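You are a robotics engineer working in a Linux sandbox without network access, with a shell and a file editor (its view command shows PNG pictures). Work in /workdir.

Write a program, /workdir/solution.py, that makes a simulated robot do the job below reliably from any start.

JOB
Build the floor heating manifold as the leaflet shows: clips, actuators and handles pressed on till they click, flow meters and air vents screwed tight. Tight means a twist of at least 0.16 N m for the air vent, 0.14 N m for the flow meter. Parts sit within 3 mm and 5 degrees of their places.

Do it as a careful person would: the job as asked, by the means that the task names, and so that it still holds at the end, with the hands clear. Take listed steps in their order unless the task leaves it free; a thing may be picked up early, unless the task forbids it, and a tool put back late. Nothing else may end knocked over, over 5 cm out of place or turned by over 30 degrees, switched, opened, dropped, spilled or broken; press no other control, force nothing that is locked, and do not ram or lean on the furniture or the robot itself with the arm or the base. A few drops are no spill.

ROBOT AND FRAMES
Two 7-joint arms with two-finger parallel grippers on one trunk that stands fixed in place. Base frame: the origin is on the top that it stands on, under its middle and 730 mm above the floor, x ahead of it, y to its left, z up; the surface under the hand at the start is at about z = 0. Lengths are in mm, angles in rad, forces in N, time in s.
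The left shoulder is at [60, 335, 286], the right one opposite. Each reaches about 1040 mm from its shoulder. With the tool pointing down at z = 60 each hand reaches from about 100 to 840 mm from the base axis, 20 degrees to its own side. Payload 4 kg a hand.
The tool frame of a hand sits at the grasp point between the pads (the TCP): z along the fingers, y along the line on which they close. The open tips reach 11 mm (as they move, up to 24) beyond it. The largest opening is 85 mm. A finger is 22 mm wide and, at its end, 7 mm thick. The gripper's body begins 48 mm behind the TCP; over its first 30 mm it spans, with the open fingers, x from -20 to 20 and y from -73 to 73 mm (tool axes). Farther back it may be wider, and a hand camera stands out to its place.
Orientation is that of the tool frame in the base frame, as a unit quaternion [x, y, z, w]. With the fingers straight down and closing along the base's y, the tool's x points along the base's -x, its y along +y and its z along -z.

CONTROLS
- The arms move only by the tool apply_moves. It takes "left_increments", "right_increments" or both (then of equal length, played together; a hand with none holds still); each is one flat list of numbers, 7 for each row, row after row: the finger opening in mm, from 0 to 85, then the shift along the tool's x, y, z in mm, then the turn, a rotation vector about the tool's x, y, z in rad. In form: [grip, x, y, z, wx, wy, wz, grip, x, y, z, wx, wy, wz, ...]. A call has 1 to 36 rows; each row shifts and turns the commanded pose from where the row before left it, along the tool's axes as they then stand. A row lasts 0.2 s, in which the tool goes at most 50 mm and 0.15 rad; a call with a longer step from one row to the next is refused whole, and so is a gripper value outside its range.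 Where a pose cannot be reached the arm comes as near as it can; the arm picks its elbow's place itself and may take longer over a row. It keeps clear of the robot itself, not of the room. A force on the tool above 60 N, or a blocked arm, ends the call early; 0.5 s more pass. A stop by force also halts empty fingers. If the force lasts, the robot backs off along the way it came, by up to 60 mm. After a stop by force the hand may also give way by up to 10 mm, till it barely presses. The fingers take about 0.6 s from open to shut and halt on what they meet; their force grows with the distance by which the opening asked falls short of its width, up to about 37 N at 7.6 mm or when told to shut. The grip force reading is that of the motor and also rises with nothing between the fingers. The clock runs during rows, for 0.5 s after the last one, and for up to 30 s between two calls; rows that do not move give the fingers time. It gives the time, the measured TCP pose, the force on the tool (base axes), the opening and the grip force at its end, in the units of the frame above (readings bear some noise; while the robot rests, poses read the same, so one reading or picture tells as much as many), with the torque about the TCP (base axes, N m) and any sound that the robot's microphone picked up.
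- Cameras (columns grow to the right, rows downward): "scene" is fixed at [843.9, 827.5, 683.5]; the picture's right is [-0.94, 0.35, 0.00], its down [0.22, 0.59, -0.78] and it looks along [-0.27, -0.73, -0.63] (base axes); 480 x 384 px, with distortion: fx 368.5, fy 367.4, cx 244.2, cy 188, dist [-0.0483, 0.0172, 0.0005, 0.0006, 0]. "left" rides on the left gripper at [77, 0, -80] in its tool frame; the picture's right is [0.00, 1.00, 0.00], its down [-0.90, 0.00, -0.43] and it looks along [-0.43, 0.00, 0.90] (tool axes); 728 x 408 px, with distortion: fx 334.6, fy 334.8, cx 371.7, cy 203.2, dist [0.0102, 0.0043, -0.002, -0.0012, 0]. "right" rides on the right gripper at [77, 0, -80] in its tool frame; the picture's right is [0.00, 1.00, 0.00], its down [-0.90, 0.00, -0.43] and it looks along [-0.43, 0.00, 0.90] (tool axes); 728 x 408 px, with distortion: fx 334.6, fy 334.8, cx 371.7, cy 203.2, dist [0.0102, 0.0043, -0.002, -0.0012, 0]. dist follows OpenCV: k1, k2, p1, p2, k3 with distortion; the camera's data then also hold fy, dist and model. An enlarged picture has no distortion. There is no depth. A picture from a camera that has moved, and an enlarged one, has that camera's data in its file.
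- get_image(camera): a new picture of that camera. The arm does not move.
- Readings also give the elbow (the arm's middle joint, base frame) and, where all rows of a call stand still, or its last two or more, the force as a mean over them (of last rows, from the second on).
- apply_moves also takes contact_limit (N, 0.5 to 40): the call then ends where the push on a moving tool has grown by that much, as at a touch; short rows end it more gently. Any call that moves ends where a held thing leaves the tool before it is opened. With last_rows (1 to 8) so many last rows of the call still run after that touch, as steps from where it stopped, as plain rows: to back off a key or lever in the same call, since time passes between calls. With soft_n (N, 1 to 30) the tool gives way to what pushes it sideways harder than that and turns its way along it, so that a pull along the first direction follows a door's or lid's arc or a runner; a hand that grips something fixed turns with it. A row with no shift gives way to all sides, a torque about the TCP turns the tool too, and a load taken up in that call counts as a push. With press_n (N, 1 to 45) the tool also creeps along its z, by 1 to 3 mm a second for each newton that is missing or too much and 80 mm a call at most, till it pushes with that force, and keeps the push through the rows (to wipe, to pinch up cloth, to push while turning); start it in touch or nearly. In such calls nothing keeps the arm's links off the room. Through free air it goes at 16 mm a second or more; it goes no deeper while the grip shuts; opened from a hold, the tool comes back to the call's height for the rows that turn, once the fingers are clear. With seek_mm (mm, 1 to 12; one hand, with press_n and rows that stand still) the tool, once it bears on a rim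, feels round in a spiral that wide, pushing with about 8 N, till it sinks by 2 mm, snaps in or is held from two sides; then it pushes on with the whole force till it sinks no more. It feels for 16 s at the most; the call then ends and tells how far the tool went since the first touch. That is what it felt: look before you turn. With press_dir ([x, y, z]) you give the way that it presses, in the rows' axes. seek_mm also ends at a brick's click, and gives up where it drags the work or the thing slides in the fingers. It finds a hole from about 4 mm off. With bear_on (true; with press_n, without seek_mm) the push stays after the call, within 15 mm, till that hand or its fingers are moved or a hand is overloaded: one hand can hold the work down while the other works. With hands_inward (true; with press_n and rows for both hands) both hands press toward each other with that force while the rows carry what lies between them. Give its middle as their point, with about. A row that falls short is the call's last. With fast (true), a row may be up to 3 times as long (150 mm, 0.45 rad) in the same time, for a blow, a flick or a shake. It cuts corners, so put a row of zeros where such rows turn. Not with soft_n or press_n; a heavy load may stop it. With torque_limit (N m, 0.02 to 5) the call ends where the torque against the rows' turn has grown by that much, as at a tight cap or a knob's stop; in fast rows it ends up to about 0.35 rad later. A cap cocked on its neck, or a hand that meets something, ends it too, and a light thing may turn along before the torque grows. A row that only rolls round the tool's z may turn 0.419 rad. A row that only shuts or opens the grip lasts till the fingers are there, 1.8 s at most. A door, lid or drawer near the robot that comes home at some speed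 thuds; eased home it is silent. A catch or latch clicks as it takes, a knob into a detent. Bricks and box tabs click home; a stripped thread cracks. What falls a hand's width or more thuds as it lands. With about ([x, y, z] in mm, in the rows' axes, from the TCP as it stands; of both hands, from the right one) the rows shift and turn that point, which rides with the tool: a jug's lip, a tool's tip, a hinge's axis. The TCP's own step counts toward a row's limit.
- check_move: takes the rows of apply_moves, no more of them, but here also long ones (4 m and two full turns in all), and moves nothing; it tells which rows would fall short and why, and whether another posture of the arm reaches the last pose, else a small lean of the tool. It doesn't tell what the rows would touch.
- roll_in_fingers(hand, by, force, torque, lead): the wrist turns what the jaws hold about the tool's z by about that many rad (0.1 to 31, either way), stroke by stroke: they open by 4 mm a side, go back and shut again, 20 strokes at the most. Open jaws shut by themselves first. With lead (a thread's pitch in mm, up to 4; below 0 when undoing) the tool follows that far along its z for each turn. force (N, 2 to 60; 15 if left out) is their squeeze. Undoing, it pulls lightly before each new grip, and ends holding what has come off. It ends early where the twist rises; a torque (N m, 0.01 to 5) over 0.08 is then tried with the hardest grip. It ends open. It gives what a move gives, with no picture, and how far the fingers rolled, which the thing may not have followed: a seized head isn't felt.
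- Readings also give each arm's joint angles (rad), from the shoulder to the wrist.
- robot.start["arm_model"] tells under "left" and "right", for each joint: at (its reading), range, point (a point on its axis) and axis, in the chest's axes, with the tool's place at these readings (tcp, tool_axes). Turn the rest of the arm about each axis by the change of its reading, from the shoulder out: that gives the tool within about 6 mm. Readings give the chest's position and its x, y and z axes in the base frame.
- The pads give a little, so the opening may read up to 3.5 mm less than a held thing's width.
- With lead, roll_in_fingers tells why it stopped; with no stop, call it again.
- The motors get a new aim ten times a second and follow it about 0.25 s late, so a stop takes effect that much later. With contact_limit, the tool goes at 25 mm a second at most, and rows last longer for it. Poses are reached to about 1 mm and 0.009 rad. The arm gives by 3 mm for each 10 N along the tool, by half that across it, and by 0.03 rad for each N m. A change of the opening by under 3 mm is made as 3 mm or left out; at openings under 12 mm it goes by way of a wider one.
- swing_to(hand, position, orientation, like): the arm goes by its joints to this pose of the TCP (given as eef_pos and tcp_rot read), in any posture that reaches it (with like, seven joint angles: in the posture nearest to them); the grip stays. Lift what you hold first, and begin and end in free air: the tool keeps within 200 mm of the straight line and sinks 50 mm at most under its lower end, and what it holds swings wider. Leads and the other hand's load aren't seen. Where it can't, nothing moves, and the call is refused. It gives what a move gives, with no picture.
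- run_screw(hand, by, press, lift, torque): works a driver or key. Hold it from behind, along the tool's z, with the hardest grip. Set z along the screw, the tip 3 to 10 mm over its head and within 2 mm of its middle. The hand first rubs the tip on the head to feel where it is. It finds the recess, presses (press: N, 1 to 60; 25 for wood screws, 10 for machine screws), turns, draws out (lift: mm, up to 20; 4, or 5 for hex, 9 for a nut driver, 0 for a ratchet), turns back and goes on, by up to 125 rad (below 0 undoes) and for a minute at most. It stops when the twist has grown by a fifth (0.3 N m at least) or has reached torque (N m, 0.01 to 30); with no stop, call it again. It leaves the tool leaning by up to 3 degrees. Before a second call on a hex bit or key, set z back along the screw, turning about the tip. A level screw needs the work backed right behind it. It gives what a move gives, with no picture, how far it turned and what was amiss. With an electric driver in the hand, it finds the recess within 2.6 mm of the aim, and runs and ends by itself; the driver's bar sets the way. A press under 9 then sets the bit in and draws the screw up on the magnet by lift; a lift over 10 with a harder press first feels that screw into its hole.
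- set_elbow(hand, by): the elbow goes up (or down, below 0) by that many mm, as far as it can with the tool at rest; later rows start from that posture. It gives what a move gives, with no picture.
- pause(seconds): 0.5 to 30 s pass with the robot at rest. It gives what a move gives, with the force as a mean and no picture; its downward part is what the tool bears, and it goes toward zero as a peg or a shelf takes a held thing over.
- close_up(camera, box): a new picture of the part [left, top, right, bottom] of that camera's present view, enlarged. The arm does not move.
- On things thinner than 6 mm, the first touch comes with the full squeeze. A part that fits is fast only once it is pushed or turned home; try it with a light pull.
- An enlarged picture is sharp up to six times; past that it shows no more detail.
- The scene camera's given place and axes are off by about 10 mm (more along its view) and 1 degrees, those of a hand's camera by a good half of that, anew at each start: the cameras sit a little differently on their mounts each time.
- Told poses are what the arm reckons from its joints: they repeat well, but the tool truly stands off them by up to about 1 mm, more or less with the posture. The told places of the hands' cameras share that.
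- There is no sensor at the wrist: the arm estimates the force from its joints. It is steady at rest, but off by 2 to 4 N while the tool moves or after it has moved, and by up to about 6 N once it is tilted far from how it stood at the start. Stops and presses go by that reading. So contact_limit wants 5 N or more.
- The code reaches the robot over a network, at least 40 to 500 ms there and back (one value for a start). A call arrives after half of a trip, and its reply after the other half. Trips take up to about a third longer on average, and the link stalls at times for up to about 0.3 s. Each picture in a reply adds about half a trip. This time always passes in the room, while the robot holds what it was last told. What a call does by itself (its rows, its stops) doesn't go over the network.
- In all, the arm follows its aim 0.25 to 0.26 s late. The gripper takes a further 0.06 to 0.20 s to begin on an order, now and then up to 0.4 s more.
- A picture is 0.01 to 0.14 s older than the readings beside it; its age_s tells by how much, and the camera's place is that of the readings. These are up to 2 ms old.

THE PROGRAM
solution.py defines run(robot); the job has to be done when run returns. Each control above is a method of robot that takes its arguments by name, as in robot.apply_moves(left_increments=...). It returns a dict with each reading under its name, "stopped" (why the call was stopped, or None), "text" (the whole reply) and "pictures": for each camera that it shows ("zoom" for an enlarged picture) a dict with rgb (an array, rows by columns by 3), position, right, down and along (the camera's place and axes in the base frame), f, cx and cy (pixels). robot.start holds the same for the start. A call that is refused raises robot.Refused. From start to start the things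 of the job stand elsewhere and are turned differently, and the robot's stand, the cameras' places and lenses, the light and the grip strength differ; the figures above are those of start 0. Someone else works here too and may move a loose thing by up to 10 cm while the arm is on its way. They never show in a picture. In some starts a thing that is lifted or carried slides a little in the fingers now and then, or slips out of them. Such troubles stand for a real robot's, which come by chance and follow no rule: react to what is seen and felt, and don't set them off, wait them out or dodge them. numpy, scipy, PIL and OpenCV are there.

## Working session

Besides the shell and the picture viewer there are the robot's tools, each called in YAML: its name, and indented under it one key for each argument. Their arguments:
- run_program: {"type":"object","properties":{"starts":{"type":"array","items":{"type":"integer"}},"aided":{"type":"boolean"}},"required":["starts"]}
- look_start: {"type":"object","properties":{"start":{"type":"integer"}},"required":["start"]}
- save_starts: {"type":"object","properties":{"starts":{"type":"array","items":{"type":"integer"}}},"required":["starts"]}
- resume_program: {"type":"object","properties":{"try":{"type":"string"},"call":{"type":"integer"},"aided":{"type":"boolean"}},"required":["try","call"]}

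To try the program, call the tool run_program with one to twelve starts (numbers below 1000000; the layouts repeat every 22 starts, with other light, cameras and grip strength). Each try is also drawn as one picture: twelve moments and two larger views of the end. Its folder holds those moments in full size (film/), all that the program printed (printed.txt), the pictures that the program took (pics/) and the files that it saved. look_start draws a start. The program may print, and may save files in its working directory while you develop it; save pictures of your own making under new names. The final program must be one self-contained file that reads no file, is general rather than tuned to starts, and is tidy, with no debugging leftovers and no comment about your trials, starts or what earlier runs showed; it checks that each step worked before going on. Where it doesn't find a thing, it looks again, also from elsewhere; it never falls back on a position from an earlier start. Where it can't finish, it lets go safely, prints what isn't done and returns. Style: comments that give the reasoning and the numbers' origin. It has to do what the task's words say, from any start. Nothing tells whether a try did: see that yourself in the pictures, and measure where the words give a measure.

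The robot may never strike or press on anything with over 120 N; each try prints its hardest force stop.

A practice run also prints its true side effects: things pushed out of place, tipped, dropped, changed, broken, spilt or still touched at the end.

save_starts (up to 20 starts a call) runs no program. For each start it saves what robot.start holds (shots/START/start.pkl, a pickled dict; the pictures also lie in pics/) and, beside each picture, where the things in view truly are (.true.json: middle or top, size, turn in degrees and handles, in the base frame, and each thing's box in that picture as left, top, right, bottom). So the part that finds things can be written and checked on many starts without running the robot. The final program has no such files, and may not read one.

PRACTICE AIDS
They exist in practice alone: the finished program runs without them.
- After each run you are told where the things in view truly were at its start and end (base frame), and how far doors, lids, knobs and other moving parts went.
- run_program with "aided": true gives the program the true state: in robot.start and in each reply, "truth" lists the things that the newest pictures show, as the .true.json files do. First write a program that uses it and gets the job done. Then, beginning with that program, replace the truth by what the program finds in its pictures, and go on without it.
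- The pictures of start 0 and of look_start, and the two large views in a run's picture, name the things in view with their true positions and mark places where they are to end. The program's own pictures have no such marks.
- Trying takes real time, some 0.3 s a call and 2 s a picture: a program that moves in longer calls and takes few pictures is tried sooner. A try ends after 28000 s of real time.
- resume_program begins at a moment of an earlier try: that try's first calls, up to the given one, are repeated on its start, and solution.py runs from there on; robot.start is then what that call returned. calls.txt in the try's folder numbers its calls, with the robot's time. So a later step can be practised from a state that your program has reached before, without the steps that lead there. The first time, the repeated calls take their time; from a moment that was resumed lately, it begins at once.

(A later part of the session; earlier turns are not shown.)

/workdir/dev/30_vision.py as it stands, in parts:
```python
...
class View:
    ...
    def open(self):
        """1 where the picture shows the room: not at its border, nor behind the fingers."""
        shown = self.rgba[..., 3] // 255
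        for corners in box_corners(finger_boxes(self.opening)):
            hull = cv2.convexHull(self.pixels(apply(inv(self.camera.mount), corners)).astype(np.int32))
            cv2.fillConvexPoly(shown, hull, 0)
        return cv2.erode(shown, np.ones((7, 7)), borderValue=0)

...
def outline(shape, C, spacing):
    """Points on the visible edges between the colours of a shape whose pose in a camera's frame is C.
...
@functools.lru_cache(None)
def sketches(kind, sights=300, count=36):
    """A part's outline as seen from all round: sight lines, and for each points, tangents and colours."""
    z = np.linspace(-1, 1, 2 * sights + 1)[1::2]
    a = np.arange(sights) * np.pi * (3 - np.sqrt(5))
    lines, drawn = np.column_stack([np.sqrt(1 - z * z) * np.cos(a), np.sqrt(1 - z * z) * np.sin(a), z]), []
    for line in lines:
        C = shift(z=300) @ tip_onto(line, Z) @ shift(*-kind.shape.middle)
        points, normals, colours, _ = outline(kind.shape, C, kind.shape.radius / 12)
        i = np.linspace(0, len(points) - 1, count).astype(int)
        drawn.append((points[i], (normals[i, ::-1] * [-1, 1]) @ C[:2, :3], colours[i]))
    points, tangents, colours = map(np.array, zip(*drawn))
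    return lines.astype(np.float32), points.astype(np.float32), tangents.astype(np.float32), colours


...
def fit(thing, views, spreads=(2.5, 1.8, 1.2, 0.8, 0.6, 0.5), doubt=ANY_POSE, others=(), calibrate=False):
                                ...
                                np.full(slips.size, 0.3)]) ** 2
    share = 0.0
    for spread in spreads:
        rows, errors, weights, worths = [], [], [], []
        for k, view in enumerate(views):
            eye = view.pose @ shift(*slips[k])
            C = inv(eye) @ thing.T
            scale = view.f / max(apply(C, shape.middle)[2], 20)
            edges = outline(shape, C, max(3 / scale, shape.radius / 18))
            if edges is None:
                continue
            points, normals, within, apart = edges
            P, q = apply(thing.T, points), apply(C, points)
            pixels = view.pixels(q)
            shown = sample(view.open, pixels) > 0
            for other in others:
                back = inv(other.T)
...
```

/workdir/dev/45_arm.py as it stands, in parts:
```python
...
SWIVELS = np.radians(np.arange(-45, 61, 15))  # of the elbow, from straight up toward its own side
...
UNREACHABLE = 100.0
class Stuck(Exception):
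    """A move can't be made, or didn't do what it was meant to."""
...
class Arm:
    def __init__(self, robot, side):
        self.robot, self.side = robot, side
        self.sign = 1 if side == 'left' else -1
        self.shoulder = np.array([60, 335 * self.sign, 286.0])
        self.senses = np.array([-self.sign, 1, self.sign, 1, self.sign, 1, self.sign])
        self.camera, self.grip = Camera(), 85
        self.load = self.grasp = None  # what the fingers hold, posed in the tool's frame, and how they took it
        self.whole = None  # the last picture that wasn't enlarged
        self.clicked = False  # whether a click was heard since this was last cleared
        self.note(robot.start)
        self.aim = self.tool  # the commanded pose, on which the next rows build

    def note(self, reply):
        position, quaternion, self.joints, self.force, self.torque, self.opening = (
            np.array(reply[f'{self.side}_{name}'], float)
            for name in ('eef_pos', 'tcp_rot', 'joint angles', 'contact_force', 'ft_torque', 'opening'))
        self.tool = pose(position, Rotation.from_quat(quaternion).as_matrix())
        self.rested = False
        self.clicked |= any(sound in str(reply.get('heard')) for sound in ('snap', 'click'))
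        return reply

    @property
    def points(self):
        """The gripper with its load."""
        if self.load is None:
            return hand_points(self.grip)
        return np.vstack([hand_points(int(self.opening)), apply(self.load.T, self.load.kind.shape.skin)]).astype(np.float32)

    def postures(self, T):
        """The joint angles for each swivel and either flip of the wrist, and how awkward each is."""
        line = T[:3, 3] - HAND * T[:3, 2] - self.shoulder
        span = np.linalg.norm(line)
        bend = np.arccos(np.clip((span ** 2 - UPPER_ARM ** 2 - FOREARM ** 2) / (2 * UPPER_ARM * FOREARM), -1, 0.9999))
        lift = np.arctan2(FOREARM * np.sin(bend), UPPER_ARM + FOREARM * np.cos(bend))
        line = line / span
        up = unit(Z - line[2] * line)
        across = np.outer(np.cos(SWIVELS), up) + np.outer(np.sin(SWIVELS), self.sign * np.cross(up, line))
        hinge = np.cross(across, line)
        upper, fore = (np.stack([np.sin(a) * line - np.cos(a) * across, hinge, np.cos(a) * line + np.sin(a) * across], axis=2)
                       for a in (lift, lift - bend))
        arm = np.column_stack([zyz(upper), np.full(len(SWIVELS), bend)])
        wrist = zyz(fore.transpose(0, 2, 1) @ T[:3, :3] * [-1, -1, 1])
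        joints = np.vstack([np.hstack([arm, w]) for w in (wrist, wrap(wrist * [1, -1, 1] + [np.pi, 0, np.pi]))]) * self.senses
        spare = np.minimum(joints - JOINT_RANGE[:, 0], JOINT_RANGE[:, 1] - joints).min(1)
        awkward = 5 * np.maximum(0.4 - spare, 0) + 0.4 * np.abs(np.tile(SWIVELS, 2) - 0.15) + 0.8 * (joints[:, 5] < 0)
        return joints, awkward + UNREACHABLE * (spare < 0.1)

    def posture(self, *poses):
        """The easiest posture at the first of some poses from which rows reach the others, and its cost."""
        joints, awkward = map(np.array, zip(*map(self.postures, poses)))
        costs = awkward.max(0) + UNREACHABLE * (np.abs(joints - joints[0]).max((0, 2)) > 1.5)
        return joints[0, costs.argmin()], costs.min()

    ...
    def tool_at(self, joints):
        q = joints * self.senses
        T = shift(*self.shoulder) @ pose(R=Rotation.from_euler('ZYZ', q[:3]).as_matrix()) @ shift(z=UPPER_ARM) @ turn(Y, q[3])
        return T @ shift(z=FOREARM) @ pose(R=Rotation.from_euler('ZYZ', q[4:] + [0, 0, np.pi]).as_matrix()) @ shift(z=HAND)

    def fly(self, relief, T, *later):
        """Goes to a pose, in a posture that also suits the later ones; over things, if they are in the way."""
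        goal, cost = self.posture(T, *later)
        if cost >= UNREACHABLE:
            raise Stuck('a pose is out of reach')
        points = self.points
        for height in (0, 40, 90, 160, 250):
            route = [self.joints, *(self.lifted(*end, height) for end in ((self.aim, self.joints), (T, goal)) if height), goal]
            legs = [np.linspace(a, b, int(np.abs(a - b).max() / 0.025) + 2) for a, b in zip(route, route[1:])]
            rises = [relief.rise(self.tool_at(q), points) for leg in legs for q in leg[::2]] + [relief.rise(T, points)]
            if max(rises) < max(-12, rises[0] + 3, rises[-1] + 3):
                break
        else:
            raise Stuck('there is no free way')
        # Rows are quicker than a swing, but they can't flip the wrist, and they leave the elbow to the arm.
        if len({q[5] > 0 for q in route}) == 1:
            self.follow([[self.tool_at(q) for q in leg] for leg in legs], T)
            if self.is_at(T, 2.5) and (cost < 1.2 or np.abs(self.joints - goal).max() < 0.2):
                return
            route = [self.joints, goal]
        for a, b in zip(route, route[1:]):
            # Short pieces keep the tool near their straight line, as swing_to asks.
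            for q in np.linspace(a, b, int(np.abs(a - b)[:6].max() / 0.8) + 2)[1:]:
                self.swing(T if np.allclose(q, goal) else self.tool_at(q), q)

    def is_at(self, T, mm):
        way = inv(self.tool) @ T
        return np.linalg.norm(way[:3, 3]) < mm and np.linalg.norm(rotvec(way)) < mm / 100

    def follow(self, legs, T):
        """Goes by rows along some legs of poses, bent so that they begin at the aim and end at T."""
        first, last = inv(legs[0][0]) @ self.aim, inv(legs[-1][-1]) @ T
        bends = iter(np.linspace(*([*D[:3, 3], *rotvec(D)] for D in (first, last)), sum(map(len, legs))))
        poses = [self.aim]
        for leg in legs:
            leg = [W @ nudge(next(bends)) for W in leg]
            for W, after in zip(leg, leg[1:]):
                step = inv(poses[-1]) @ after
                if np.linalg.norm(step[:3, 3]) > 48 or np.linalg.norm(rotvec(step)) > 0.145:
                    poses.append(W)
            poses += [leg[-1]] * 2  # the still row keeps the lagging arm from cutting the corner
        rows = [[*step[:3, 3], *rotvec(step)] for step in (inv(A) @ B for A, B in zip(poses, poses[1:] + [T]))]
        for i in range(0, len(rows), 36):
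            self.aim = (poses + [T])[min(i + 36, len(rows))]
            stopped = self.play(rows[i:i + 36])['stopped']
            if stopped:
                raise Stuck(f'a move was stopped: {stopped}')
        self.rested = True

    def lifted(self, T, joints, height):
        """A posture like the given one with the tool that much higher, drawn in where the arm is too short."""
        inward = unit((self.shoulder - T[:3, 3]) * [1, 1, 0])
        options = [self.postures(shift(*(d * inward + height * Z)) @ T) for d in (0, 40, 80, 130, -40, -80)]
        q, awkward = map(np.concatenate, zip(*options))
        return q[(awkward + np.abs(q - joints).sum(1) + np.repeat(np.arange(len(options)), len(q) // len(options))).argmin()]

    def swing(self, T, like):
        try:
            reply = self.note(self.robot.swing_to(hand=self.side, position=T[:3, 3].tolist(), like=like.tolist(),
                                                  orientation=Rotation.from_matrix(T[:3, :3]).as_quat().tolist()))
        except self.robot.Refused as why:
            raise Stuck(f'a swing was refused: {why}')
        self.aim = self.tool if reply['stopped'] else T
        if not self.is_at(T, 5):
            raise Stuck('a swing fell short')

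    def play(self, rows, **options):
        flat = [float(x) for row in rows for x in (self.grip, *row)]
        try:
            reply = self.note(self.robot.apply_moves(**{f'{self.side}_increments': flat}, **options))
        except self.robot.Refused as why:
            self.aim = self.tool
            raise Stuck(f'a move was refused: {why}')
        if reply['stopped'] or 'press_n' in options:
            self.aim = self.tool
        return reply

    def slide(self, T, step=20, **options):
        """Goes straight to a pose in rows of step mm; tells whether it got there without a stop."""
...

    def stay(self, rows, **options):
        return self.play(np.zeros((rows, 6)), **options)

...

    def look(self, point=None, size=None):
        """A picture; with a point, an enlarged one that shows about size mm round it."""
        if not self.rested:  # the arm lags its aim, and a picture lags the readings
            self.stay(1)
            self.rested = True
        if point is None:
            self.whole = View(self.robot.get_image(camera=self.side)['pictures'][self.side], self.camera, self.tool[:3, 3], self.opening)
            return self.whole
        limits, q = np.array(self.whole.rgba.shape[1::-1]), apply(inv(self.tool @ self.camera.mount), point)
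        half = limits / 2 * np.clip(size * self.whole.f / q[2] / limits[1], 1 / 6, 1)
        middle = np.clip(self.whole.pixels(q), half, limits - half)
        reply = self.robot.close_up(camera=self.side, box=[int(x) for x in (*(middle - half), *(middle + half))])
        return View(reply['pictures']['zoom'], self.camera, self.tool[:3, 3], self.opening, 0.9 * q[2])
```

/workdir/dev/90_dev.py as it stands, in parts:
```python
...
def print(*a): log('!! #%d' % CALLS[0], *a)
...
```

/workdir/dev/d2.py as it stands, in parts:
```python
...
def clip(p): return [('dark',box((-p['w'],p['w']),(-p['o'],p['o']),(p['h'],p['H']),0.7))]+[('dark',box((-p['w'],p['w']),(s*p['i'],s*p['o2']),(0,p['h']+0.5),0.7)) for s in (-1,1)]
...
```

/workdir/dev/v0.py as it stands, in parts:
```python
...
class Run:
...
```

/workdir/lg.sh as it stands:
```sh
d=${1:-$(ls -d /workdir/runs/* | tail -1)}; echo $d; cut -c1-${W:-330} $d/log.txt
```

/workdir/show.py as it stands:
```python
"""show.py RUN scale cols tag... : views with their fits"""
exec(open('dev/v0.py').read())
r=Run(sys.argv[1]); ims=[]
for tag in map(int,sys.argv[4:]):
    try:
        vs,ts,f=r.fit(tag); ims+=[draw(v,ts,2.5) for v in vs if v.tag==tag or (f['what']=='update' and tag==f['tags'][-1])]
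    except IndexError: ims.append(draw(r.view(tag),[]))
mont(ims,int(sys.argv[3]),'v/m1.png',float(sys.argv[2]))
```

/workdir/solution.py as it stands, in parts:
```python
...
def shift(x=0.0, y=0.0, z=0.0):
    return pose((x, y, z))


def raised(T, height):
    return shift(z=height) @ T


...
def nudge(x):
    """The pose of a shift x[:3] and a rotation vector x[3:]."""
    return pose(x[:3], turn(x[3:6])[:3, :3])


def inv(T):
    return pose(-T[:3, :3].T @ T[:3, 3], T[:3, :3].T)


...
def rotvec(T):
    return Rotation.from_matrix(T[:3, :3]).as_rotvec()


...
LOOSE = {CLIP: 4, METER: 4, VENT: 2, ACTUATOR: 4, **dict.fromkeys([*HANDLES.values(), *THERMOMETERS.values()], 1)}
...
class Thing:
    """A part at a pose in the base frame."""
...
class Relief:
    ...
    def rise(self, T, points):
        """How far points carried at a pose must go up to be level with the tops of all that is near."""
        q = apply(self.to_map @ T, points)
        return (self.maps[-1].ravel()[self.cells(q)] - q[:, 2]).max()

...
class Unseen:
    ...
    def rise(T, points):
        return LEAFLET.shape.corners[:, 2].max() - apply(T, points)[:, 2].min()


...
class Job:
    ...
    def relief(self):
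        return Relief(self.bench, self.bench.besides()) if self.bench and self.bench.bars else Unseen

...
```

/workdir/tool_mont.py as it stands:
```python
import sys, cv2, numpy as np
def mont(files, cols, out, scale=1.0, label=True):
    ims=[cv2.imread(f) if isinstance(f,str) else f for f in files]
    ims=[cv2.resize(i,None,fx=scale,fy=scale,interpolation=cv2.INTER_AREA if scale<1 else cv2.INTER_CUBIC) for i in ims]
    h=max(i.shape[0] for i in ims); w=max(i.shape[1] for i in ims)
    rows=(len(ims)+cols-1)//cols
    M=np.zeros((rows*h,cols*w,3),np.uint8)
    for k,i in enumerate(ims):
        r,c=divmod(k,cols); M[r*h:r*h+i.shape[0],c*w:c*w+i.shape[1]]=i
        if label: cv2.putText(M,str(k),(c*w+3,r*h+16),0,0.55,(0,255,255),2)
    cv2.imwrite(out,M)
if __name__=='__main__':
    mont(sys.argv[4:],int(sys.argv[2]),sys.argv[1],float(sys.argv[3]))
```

```bash
cd /workdir; for s in 4 6 7 8 9; do awk -v s=$s '/^  take/{t=$0} /^  put/{t=t " PUT" $2 $3 $4} /^== .*mount/{t=t " MOUNT " $4 " " $5 " " $6 " " $7 " " $8} /left the tool; the/ && /^   #/{p=$0} /^!!/ && (/left the tool/||/slipped/){print s, $2, substr(t,1,150); match(p,/\[[^]]*\]/); print "      at", substr(p,RSTART,RLENGTH); p=""; w=1; next} w && / update /{print "     ", substr($0,1,150); w=0}' runs/019_start$s/log.txt; done; grep -m2 roll_ runs/019_start2/log.txt | cut -c1-520
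```

```text
4 #334   take l flow meter[280.1  89.3  23.1] t89 q0.81 w16/32 c3.6 lean -35 z 44.3 PUT[381.220.64.
      at [379.7  22.3  89.1]
        #342 update [379.7  22.3] flow meter[330.7  59.3  43. ] t0 q0.74; air vent[263.1 -19.1  30. ] t89 q0.58; flow meter[255.7  30.5  26.3] t96 q0.75
6 #193   take r clip[-465.6 -134.5   16.1] t90 q0.63 w48/64 c3.3 lean 53 z 36.1 PUT[-205.6-181.41.8]
      at [-205.2 -181.6   66.8]
        #201 update [-205.2 -181.6] clip[-210.7 -210.6   29. ] t180 q0.73; clip[-162.6  -70.5   50. ] t80 q0.36; actuator[-277.5  -48.7   34. ] t90 q0.54
6 #500   take l air vent[375.5 -53.6  30. ] t89 q0.75 w30/46 c1.0 lean -34 z 43.3 PUT[266.711.549.3]
      at [368.9 -46.9  87.6]
        #508 update [266.1  11.6] air vent[187.2 -75.5  30. ] t89 q0.73; air vent[372.5 -73.3  30. ] t90 q0.67
7 #145   take r clip[-421.  -151.3   24. ] t89 q0.71 w48/64 c1.3 lean -29 z 46.4 PUT[-421.6-114.241.9]
      at [-421.1 -114.1   68.2]
        #153 update [-421.1 -114.1] clip[-491.7  -94.4   14. ] t180 q0.71; actuator[-366.6  -35.9   34. ] t90 q0.72; red handle[-335.6 -177.1   23.5] t89 q0
7 #242   take r clip[-219.3 -172.6   24. ] t89 q0.73 w48/64 c1.1 lean -40 z 42.3 PUT[-417.7-124.744.3]
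      at [-417.8 -123.9   70.6]
        #250 update [-417.8 -123.9] clip[-421.2 -122.8   24. ] t89 q0.68; red handle[-335.5 -177.    23.5] t90 q0.80; actuator[-366.6  -35.9   34. ] t90 q0.
7 #486   take l air vent[260.8 -78.2  40. ] t0 q0.55 w30/46 c0.3 lean 0 z 57.0 MOUNT air vent at 145 mm
      at [225.7 -47.6 139.8]
        #494 update [225.7 -47.6] air vent[ 247.7 -122.8   30. ] t90 q0.73; air vent[234.8  34.8  30. ] t90 q0.65; blue thermometer[ 244.7 -189.4   36.8] t0
7 #619   take r actuator[-220.7 -141.2   40. ] t0 q0.55 w38/54 c0.3 lean 0 z 57.0 MOUNT actuator at 75 mm on
      at [ -44.7 -110.3  128.8]
        #627 update [ -44.7 -110.3] actuator[-164.  -110.7   34. ] t90 q0.69
7 #680   take r actuator[-298.5   83.2   34. ] t89 q0.71 w38/54 c5.8 lean -28 z 53.0 PUT[-339.-5.160.
      at [-340.5   -6.5   85. ]
        #688 update [-340.5   -6.5] actuator[-320.    -0.6   40. ] t0 q0.85; actuator[-213.8   11.    34. ] t90 q0.67
7 #734   take r actuator[-240.3 -138.6   40. ] t0 q0.55 w38/54 c0.3 lean 0 z 57.0 MOUNT actuator at -25 mm on
      at [-238.5 -138.1  112.2]
        #742 update [-238.5 -138.1] actuator[-240.3 -139.    40. ] t0 q0.86; red handle[-335.7 -177.    23.5] t89 q0.83; actuator[-213.7   11.    34. ] t90 
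7 #849   take r red handle[-319.5 -159.5   23.5] t90 q0.84 w52/68 c3.2 lean 49 z 39.5 PUT[-284.6-144.241.8]
      at [-287.5 -141.8  101.6]
        #857 update [-287.5 -141.8] red handle[-342.  -131.2   23.5] t89 q0.84
8 #297   take l flow meter[ 353.7 -118.9   26.3] t96 q0.77 w25/41 c4.3 lean -39 z 44.9 PUT[337.844.840.8]
      at [ 354.8 -119.8   90.2]
        #305 update [337.8  44.7] flow meter[238.4  74.5  26.3] t96 q0.81; air vent[363.9 -59.4  30. ] t89 q0.75; flow meter[351.1 200.2  11.3] t96 q0.70; a
8 #659   take r actuator[-220. -139.   40.] t0 q0.55 w38/54 c0.3 lean 0 z 57.0 MOUNT actuator at 75 mm on
      at [  9.3 -84.  179.7]
        #667 update [  9.3 -84. ] actuator[ -61.9 -153.5   34. ] t89 q0.76
9 #468   take l air vent[261.6  -1.3  40. ] t0 q0.55 w30/46 c0.3 lean 0 z 57.0 MOUNT air vent at 145 mm
      at [182.6  25.9 176.8]
        #476 update [182.6  25.9] air vent[258.   41.7  30. ] t89 q0.71
9 #531   take r air vent[257.8  41.4  30. ] t90 q0.75 w30/46 c1.0 lean -40 z 44.7 PUT[-212.8-167.452.4]
      at [260.1  54.3  91.1]
        #539 update [-212.9 -167.2] actuator[-245.9  -70.9   34. ] t89 q0.70; red handle[-336.3 -240.3   17. ] t90 q0.83
9 #600   take r actuator[-370.3  -30.8   40. ] t0 q0.76 w38/54 c0.3 lean 0 z 57.0 MOUNT actuator at 75 mm on
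      at [-369.7  -31.8  102.1]
        #609 update [ 74.3 -47.6] 
9 #821   take r red handle[-299.1 -162.    23.5] t89 q0.83 w52/68 c3.4 lean -29 z 40.9 PUT[-297.4-120.39.1]
      at [-352.1 -105.9  111. ]
   #260 roll_ l {'by': 31, 'force': 20, 'torque': 0.25, 'lead': 1.5} [ 75.9  47.7 128. ] F [ 0.1 -3.7  0.2] Mz -0.01 w 24.4 fingers rolled: 15.359 | strokes: 6
   #261 roll_ l {'by': 31, 'force': 20, 'torque': 0.25, 'lead': 1.5} [ 76.8  47.9 126.3] F [ 2.7 -2.3  0.9] Mz -0.11 w 23.9 fingers rolled: 3.368 | strokes: 4 | stopped: the twist at the wrist rose to the torque asked for
```

```bash
cd /workdir; sed -n '40,60p' runs/019_start0/calls.txt | tr '\n' ';'; echo; W=220 sh lg.sh runs/019_start0 | sed -n '4,22p'; python3 show.py 019_start0 0.9 2 46 66 2>&1 | tail -3; python3 - <<'E'
import pickle
exec(open('dev/v0.py').read())
r=Run('019_start0'); print(sorted(r.raw))
E
```

```text
40 112.6 s get_image;41 118.0 s apply_moves;42 121.2 s apply_moves;43 121.2 s get_image;44 126.0 s apply_moves;45 126.0 s get_image;46 127.6 s apply_moves;47 132.1 s apply_moves;48 132.1 s close_up;49 133.1 s apply_moves;50 136.2 s apply_moves;51 137.9 s apply_moves;52 139.3 s apply_moves;53 141.4 s apply_moves;54 142.8 s apply_moves;55 144.7 s apply_moves;56 146.1 s apply_moves;57 146.1 s get_image;58 150.6 s apply_moves;59 150.6 s get_image;60 157.9 s apply_moves;
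== #45 bar red (cpu 34, pics 19, 298 s, sim 126)
  take l flow bar[ -28.5 -128.2   51.9] t0 q0.56 w30/48 c0.0 lean 0 z 61.9
   #48 see flow bar q0.60 [-0.6 -0.2  0.2] [ 0.1 -0.  -0. ]
   #51 apply l {} [ -28.7 -128.    63.1] F [0.7 0.3 2.7] Mz 0.03 w 30.0 
   #52 apply l {} [ -28.2 -127.8  107.5] F [-0.7  1.8 -1.1] Mz -0.08 w 0.0 stopped in row 4 (left hand): the held thing left the tool; the commanded pose is now the measured one
!! #53 flow bar: the flow bar slipped out of the fingers
  #61 update [-27.3  48.6] blue handle[ 34.7 -33.   35.7] t45 q0.42
== #61 bar red (cpu 41, pics 23, 378 s, sim 158)
  take l flow bar[ -28.4 -130.    55. ] t15 q0.61 w30/48 c0.0 lean -15 z 64.7
   #70 see flow bar q0.53 [ 0.4 -0.1  0. ] [ 0.1 -0.   0. ]
   #71 apply l {'contact_limit': 8} [ -28.1 -133.5   71.4] F [-0.5  1.   3. ] Mz 0.03 w 48.5 STOP
!! #71 flow bar: the hand met something on its way down to the flow bar
== #72 bar red (cpu 42, pics 27, 443 s, sim 190)
  take l flow bar[ -28.3 -130.    55.1] t15 q0.60 w30/48 c0.0 lean -15 z 64.8
   #80 see flow bar q0.54 [ 0.2 -0.2 -0. ] [0.  0.  0.1]
   #81 apply l {'contact_limit': 8} [ -27.4 -131.    71.4] F [0.7 2.4 1. ] Mz 0.13 w 48.5 STOP
!! #81 flow bar: the hand met something on its way down to the flow bar
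== #82 bar red (cpu 44, pics 31, 491 s, sim 211)
  take l flow bar[ -28.3 -130.    55.3] t15 q0.60 w30/48 c0.0 lean -15 z 64.9
                                       ~~~~~~^^^^^
  File "<string>", line 27, in view
KeyError: 46
[5, 7, 9, 11, 13, 15, 17, 20, 24, 26, 28, 30, 32, 34, 36, 38, 40, 43, 45, 48, 57, 59, 61, 63, 65, 67, 70, 74, 76, 78, 80, 84, 86, 88, 90]
```

```bash
cd /workdir; python3 show.py 019_start0 0.9 2 48 70 65 67 2>&1 | tail -3
```

```text
(no output)
```

View /workdir/v/m1.png

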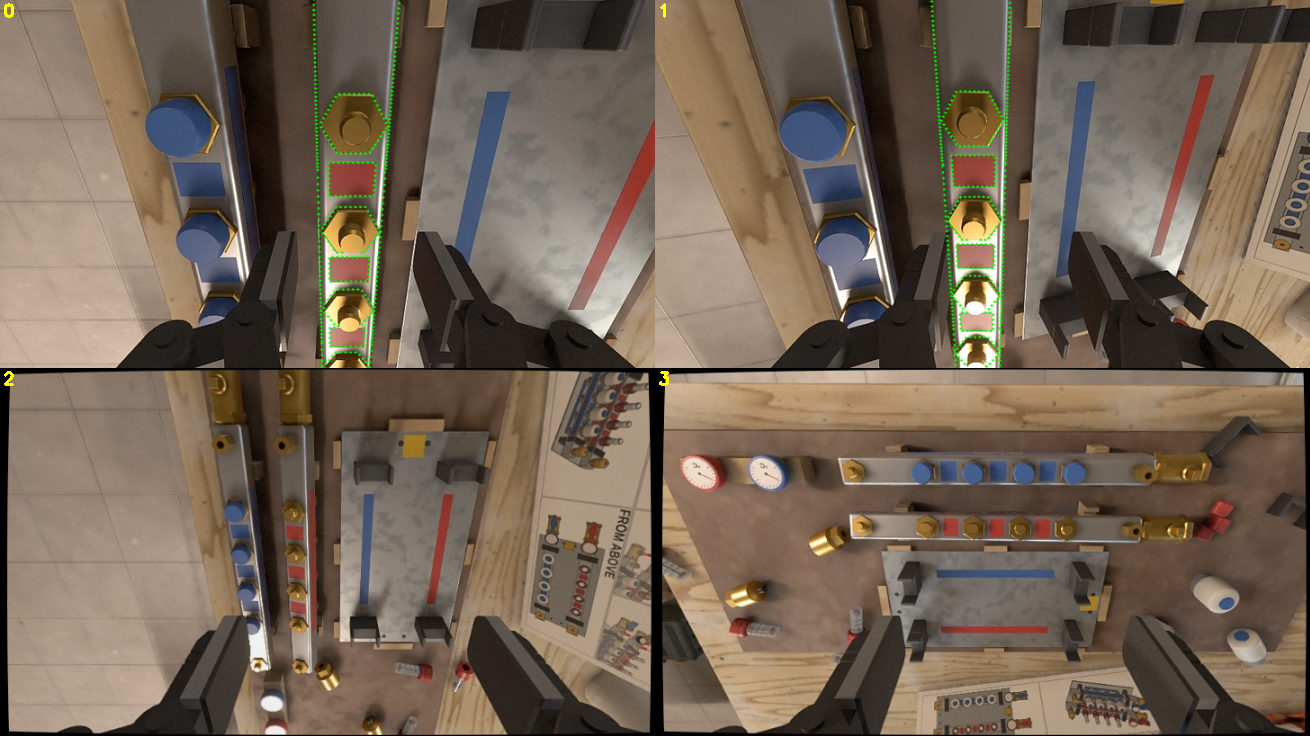

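```bash
cd /workdir; mkdir -p old; cp -r dev old/dev_019; python3 - <<'E'
import re
def sub(f, a, b, n=1):
    s=open(f).read(); assert s.count(a)>=1, (f,a[:60]); assert n!=1 or s.count(a)==1, (f,a[:60],s.count(a)); open(f,'w').write(s.replace(a,b))
def between(f, a, b, new):
    s=open(f).read(); i=s.index(a); j=s.index(b,i) if b else len(s); open(f,'w').write(s[:i]+new+s[j:])
A='dev/45_arm.py'
sub(A,"""        self.whole = None  # the last picture that wasn't enlarged
        self.clicked = False  # whether a click was heard since this was last cleared
""","""        self.lost = None  # what last left the fingers, posed where the hand then stopped
        self.whole = None  # the last picture that wasn't enlarged
        self.clicked = self.popped = False  # whether a catch was heard to take, or to let go, since these were cleared
""")
sub(A,"""        self.clicked |= any(sound in str(reply.get('heard')) for sound in ('snap', 'click'))
        return reply
""","""        self.clicked |= any(sound in str(reply.get('heard')) for sound in ('snap', 'click'))
        self.popped |= 'pop' in str(reply.get('heard'))
        return reply

    def check_hold(self):
        \"\"\"Raises if the fingers have closed further than the load lets them; the pads give by up to 3.5 mm.\"\"\"
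        load = self.load
        if load and self.opening < 1.5:
            self.load, self.lost = None, Thing(load.kind, self.tool @ load.T)
            raise Stuck(f'the {load.kind.name} slipped out of the fingers')
        if load and self.opening < self.grasp.width - 3.5:
            self.grasp = dataclasses.replace(self.grasp, width=float(self.opening))
            raise Stuck(f'the {load.kind.name} has shifted in the fingers')
""")
sub(A,"""        awkward = 5 * np.maximum(0.4 - spare, 0) + 0.4 * np.abs(np.tile(SWIVELS, 2) - 0.15) + 0.8 * (joints[:, 5] < 0)
""","""        awkward = 5 * np.maximum(0.4 - spare, 0) + 0.4 * np.abs(np.tile(SWIVELS, 2) - 0.15)
        awkward += 0.8 * (joints[:, 5] < 0) + 5 * np.maximum(0.35 - np.abs(joints[:, 5]), 0)  # a flipped or a straight wrist
""")
between(A,"    def fly(self","    def lifted(self",'''    def is_at(self, T, mm):
        way = inv(self.tool) @ T
        return np.linalg.norm(way[:3, 3]) < mm and np.linalg.norm(rotvec(way)) < mm / 100

    def fly(self, relief, T, *later):
        """Goes to a pose, in a posture that also suits the later ones; over things, if they are in the way."""
        goal, cost = self.posture(T, *later)
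        if cost >= UNREACHABLE:
            raise Stuck('a pose is out of reach')
        if (depth := relief.rise(self.aim, self.points)) > 0:
            self.slide(raised(self.aim, depth + 14), 12)
        # Rows are quicker than a swing, but they can't flip the wrist, and they leave the elbow to the arm.
        if goal[5] * self.joints[5] > 0:
            self.follow(relief, T, goal)
            if self.is_at(T, 8) and (cost < 1.2 or np.abs(self.joints - goal).max() < 0.2):
                return
        for clearance in (60, 200):  # a swing is refused close to things
            start, end = (self.lifted(W, q, max(relief.rise(W, self.points) + clearance, 0))
                          for W, q in ((self.aim, self.joints), (T, goal)))
            self.follow(relief, self.tool_at(start), start)
            if self.swing(self.route(relief, self.tool_at(end), end)[0]):
                break
        self.follow(relief, T, goal)
        if not self.is_at(T, 8):
            self.aim = self.tool
            raise Stuck('a flight fell short')

    def route(self, relief, T, goal):
        """Postures that lead to a goal, directly or up, over and down; and the tool's poses on each leg."""
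        points, ends = self.points, ((self.aim, self.joints), (T, goal))
        for more in (-np.inf, 8, 40, 90, 160, 250):
            level = max(self.aim[2, 3], T[2, 3]) + more
            route = [self.joints, *(self.lifted(W, q, level - W[2, 3]) for W, q in ends if level > W[2, 3] + 10), goal]
            legs = [[self.tool_at(q) for q in np.linspace(a, b, int(np.abs(a - b).max() / 0.02) + 2)] for a, b in zip(route, route[1:])]
            rises = [relief.rise(W, points) for leg in legs for W in leg[::2]] + [relief.rise(T, points)]
            if max(rises) < max(-12, rises[0] + 3, rises[-1] + 3):
                return route, legs
        raise Stuck('there is no free way')

    def follow(self, relief, T, goal):
        """Goes by rows along a route, bent so that it begins at the aim and ends at T."""
        if self.is_at(T, 2):
            return
        legs = self.route(relief, T, goal)[1]
        first, last = inv(legs[0][0]) @ self.aim, inv(legs[-1][-1]) @ T
        bends = iter(np.linspace(*([*D[:3, 3], *rotvec(D)] for D in (first, last)), sum(map(len, legs))))
        mm, rad = (28, 0.12) if self.load else (48, 0.145)  # a load goes gently, so that it isn't flung if it slips
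        poses = [self.aim]
        for leg in legs:
            leg = [W @ nudge(next(bends)) for W in leg]
            for W, after in zip(leg, leg[1:]):
                step = inv(poses[-1]) @ after
                if np.linalg.norm(step[:3, 3]) > mm or np.linalg.norm(rotvec(step)) > rad:
                    poses.append(W)
            poses += [leg[-1]] * 2  # the still row keeps the lagging arm from cutting the corner
        self.trace(poses[1:] + [T])
        self.rested = True

    def trace(self, poses, **options):
        """Goes through some poses, a row to each."""
        for i in range(0, len(poses), 36):
            steps = [inv(A) @ B for A, B in zip([self.aim] + poses[i:], poses[i:i + 36])]
            self.aim = poses[i + len(steps) - 1]
            stopped = self.play([[*step[:3, 3], *rotvec(step)] for step in steps], **options)['stopped']
            if stopped:
                raise Stuck(f'a move was stopped: {stopped}')

''')
between(A,"    def swing(self","    def play(self",'''    def swing(self, route):
        """Goes through some postures by the joints; tells whether the robot agreed to."""
        for a, b in zip(route, route[1:]):
            # Short pieces keep the tool near their straight line, as swing_to asks.
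            for q in np.linspace(a, b, int(np.abs(a - b)[:6].max() / 0.8) + 2)[1:]:
                T = self.tool_at(q)
                try:
                    self.note(self.robot.swing_to(hand=self.side, position=T[:3, 3].tolist(), like=q.tolist(),
                                                  orientation=Rotation.from_matrix(T[:3, :3]).as_quat().tolist()))
                except self.robot.Refused:
                    return False
                self.aim = self.tool
                self.check_hold()
        return True

''')
sub(A,"""        if reply['stopped'] or 'press_n' in options:
            self.aim = self.tool
        return reply
""","""        if reply['stopped'] or 'press_n' in options:
            self.aim = self.tool
        self.check_hold()
        return reply
""")
between(A,"    def stay(self","    def look(self",'''    def centre(self, T):
        """Shifts sideways till the load's underside is within 0.3 mm of where a pose of the tool would put it."""
        for _ in range(2):
            off = ((T - self.tool) @ self.load.T)[:2, 3]
            if np.linalg.norm(off) > 0.3:
                self.slide(shift(*off) @ self.aim)

    def stay(self, rows, **options):
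        return self.play(np.zeros((rows, 6)), **options)

    def roll(self, angle, **options):
        """Turns what the fingers hold, stroke by stroke; gives how far, and whether that ended at the torque asked for."""
        reply = self.note(self.robot.roll_in_fingers(hand=self.side, by=angle, force=20, **options))
        self.aim = self.tool
        return float(reply['fingers rolled']), 'torque' in str(reply['stopped'])

    def fingers(self, opening):
        if opening != self.grip:
            self.grip = opening
            self.stay(1)

''')
sub(A,"""            self.rested = True
        if point is None:""","""            self.rested = True
        self.aim = self.tool  # long moves leave it a few mm off, as the tool's turn is told to 0.002 rad only
        if point is None:""")
sub(A,"self.aim = self.tool  # the commanded pose, on which the next rows build","self.aim = self.tool  # where the tool is taken to come to rest; the next rows build on it")
V='dev/30_vision.py'
sub(V,"edges = outline(shape, C, max(3 / scale, shape.radius / 18))","edges = outline(shape, C, np.clip(shape.radius / 18, 3 / scale, 10 / scale))")
sub(V,"def sketches(kind, sights=300, count=36):","def sketches(kind, sights=300):")
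sub(V,"""        points, normals, colours, _ = outline(kind.shape, C, kind.shape.radius / 12)
        i = np.linspace(0, len(points) - 1, count).astype(int)""","""        points, normals, colours, _ = outline(kind.shape, C, min(kind.shape.radius / 12, 5))
        i = np.linspace(0, len(points) - 1, 36 if kind in LOOSE else 100).astype(int)""")
E
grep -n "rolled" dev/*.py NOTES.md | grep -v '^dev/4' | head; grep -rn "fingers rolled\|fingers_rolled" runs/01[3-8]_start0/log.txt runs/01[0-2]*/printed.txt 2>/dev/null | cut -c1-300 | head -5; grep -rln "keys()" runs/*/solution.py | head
```

```text
runs/017_start0/log.txt:43:   #306 roll_ l {'by': 31, 'force': 20, 'torque': 0.25, 'lead': 1.5} [ 74.5  47.5 128. ] F [ 0.4  1.2 -0.4] Mz 0.02 w 24.5 fingers rolled: 17.977 | strokes: 6
runs/017_start0/log.txt:44:   #307 roll_ l {'by': 31, 'force': 20, 'torque': 0.25, 'lead': 1.5} [ 75.5  47.4 127.7] F [ 0.2  1.3 -1. ] Mz -0.04 w 24.5 fingers rolled: 0.733 | strokes: 3 | stopped: the twist at the wrist rose to the torque asked for
runs/004_start0/solution.py
```

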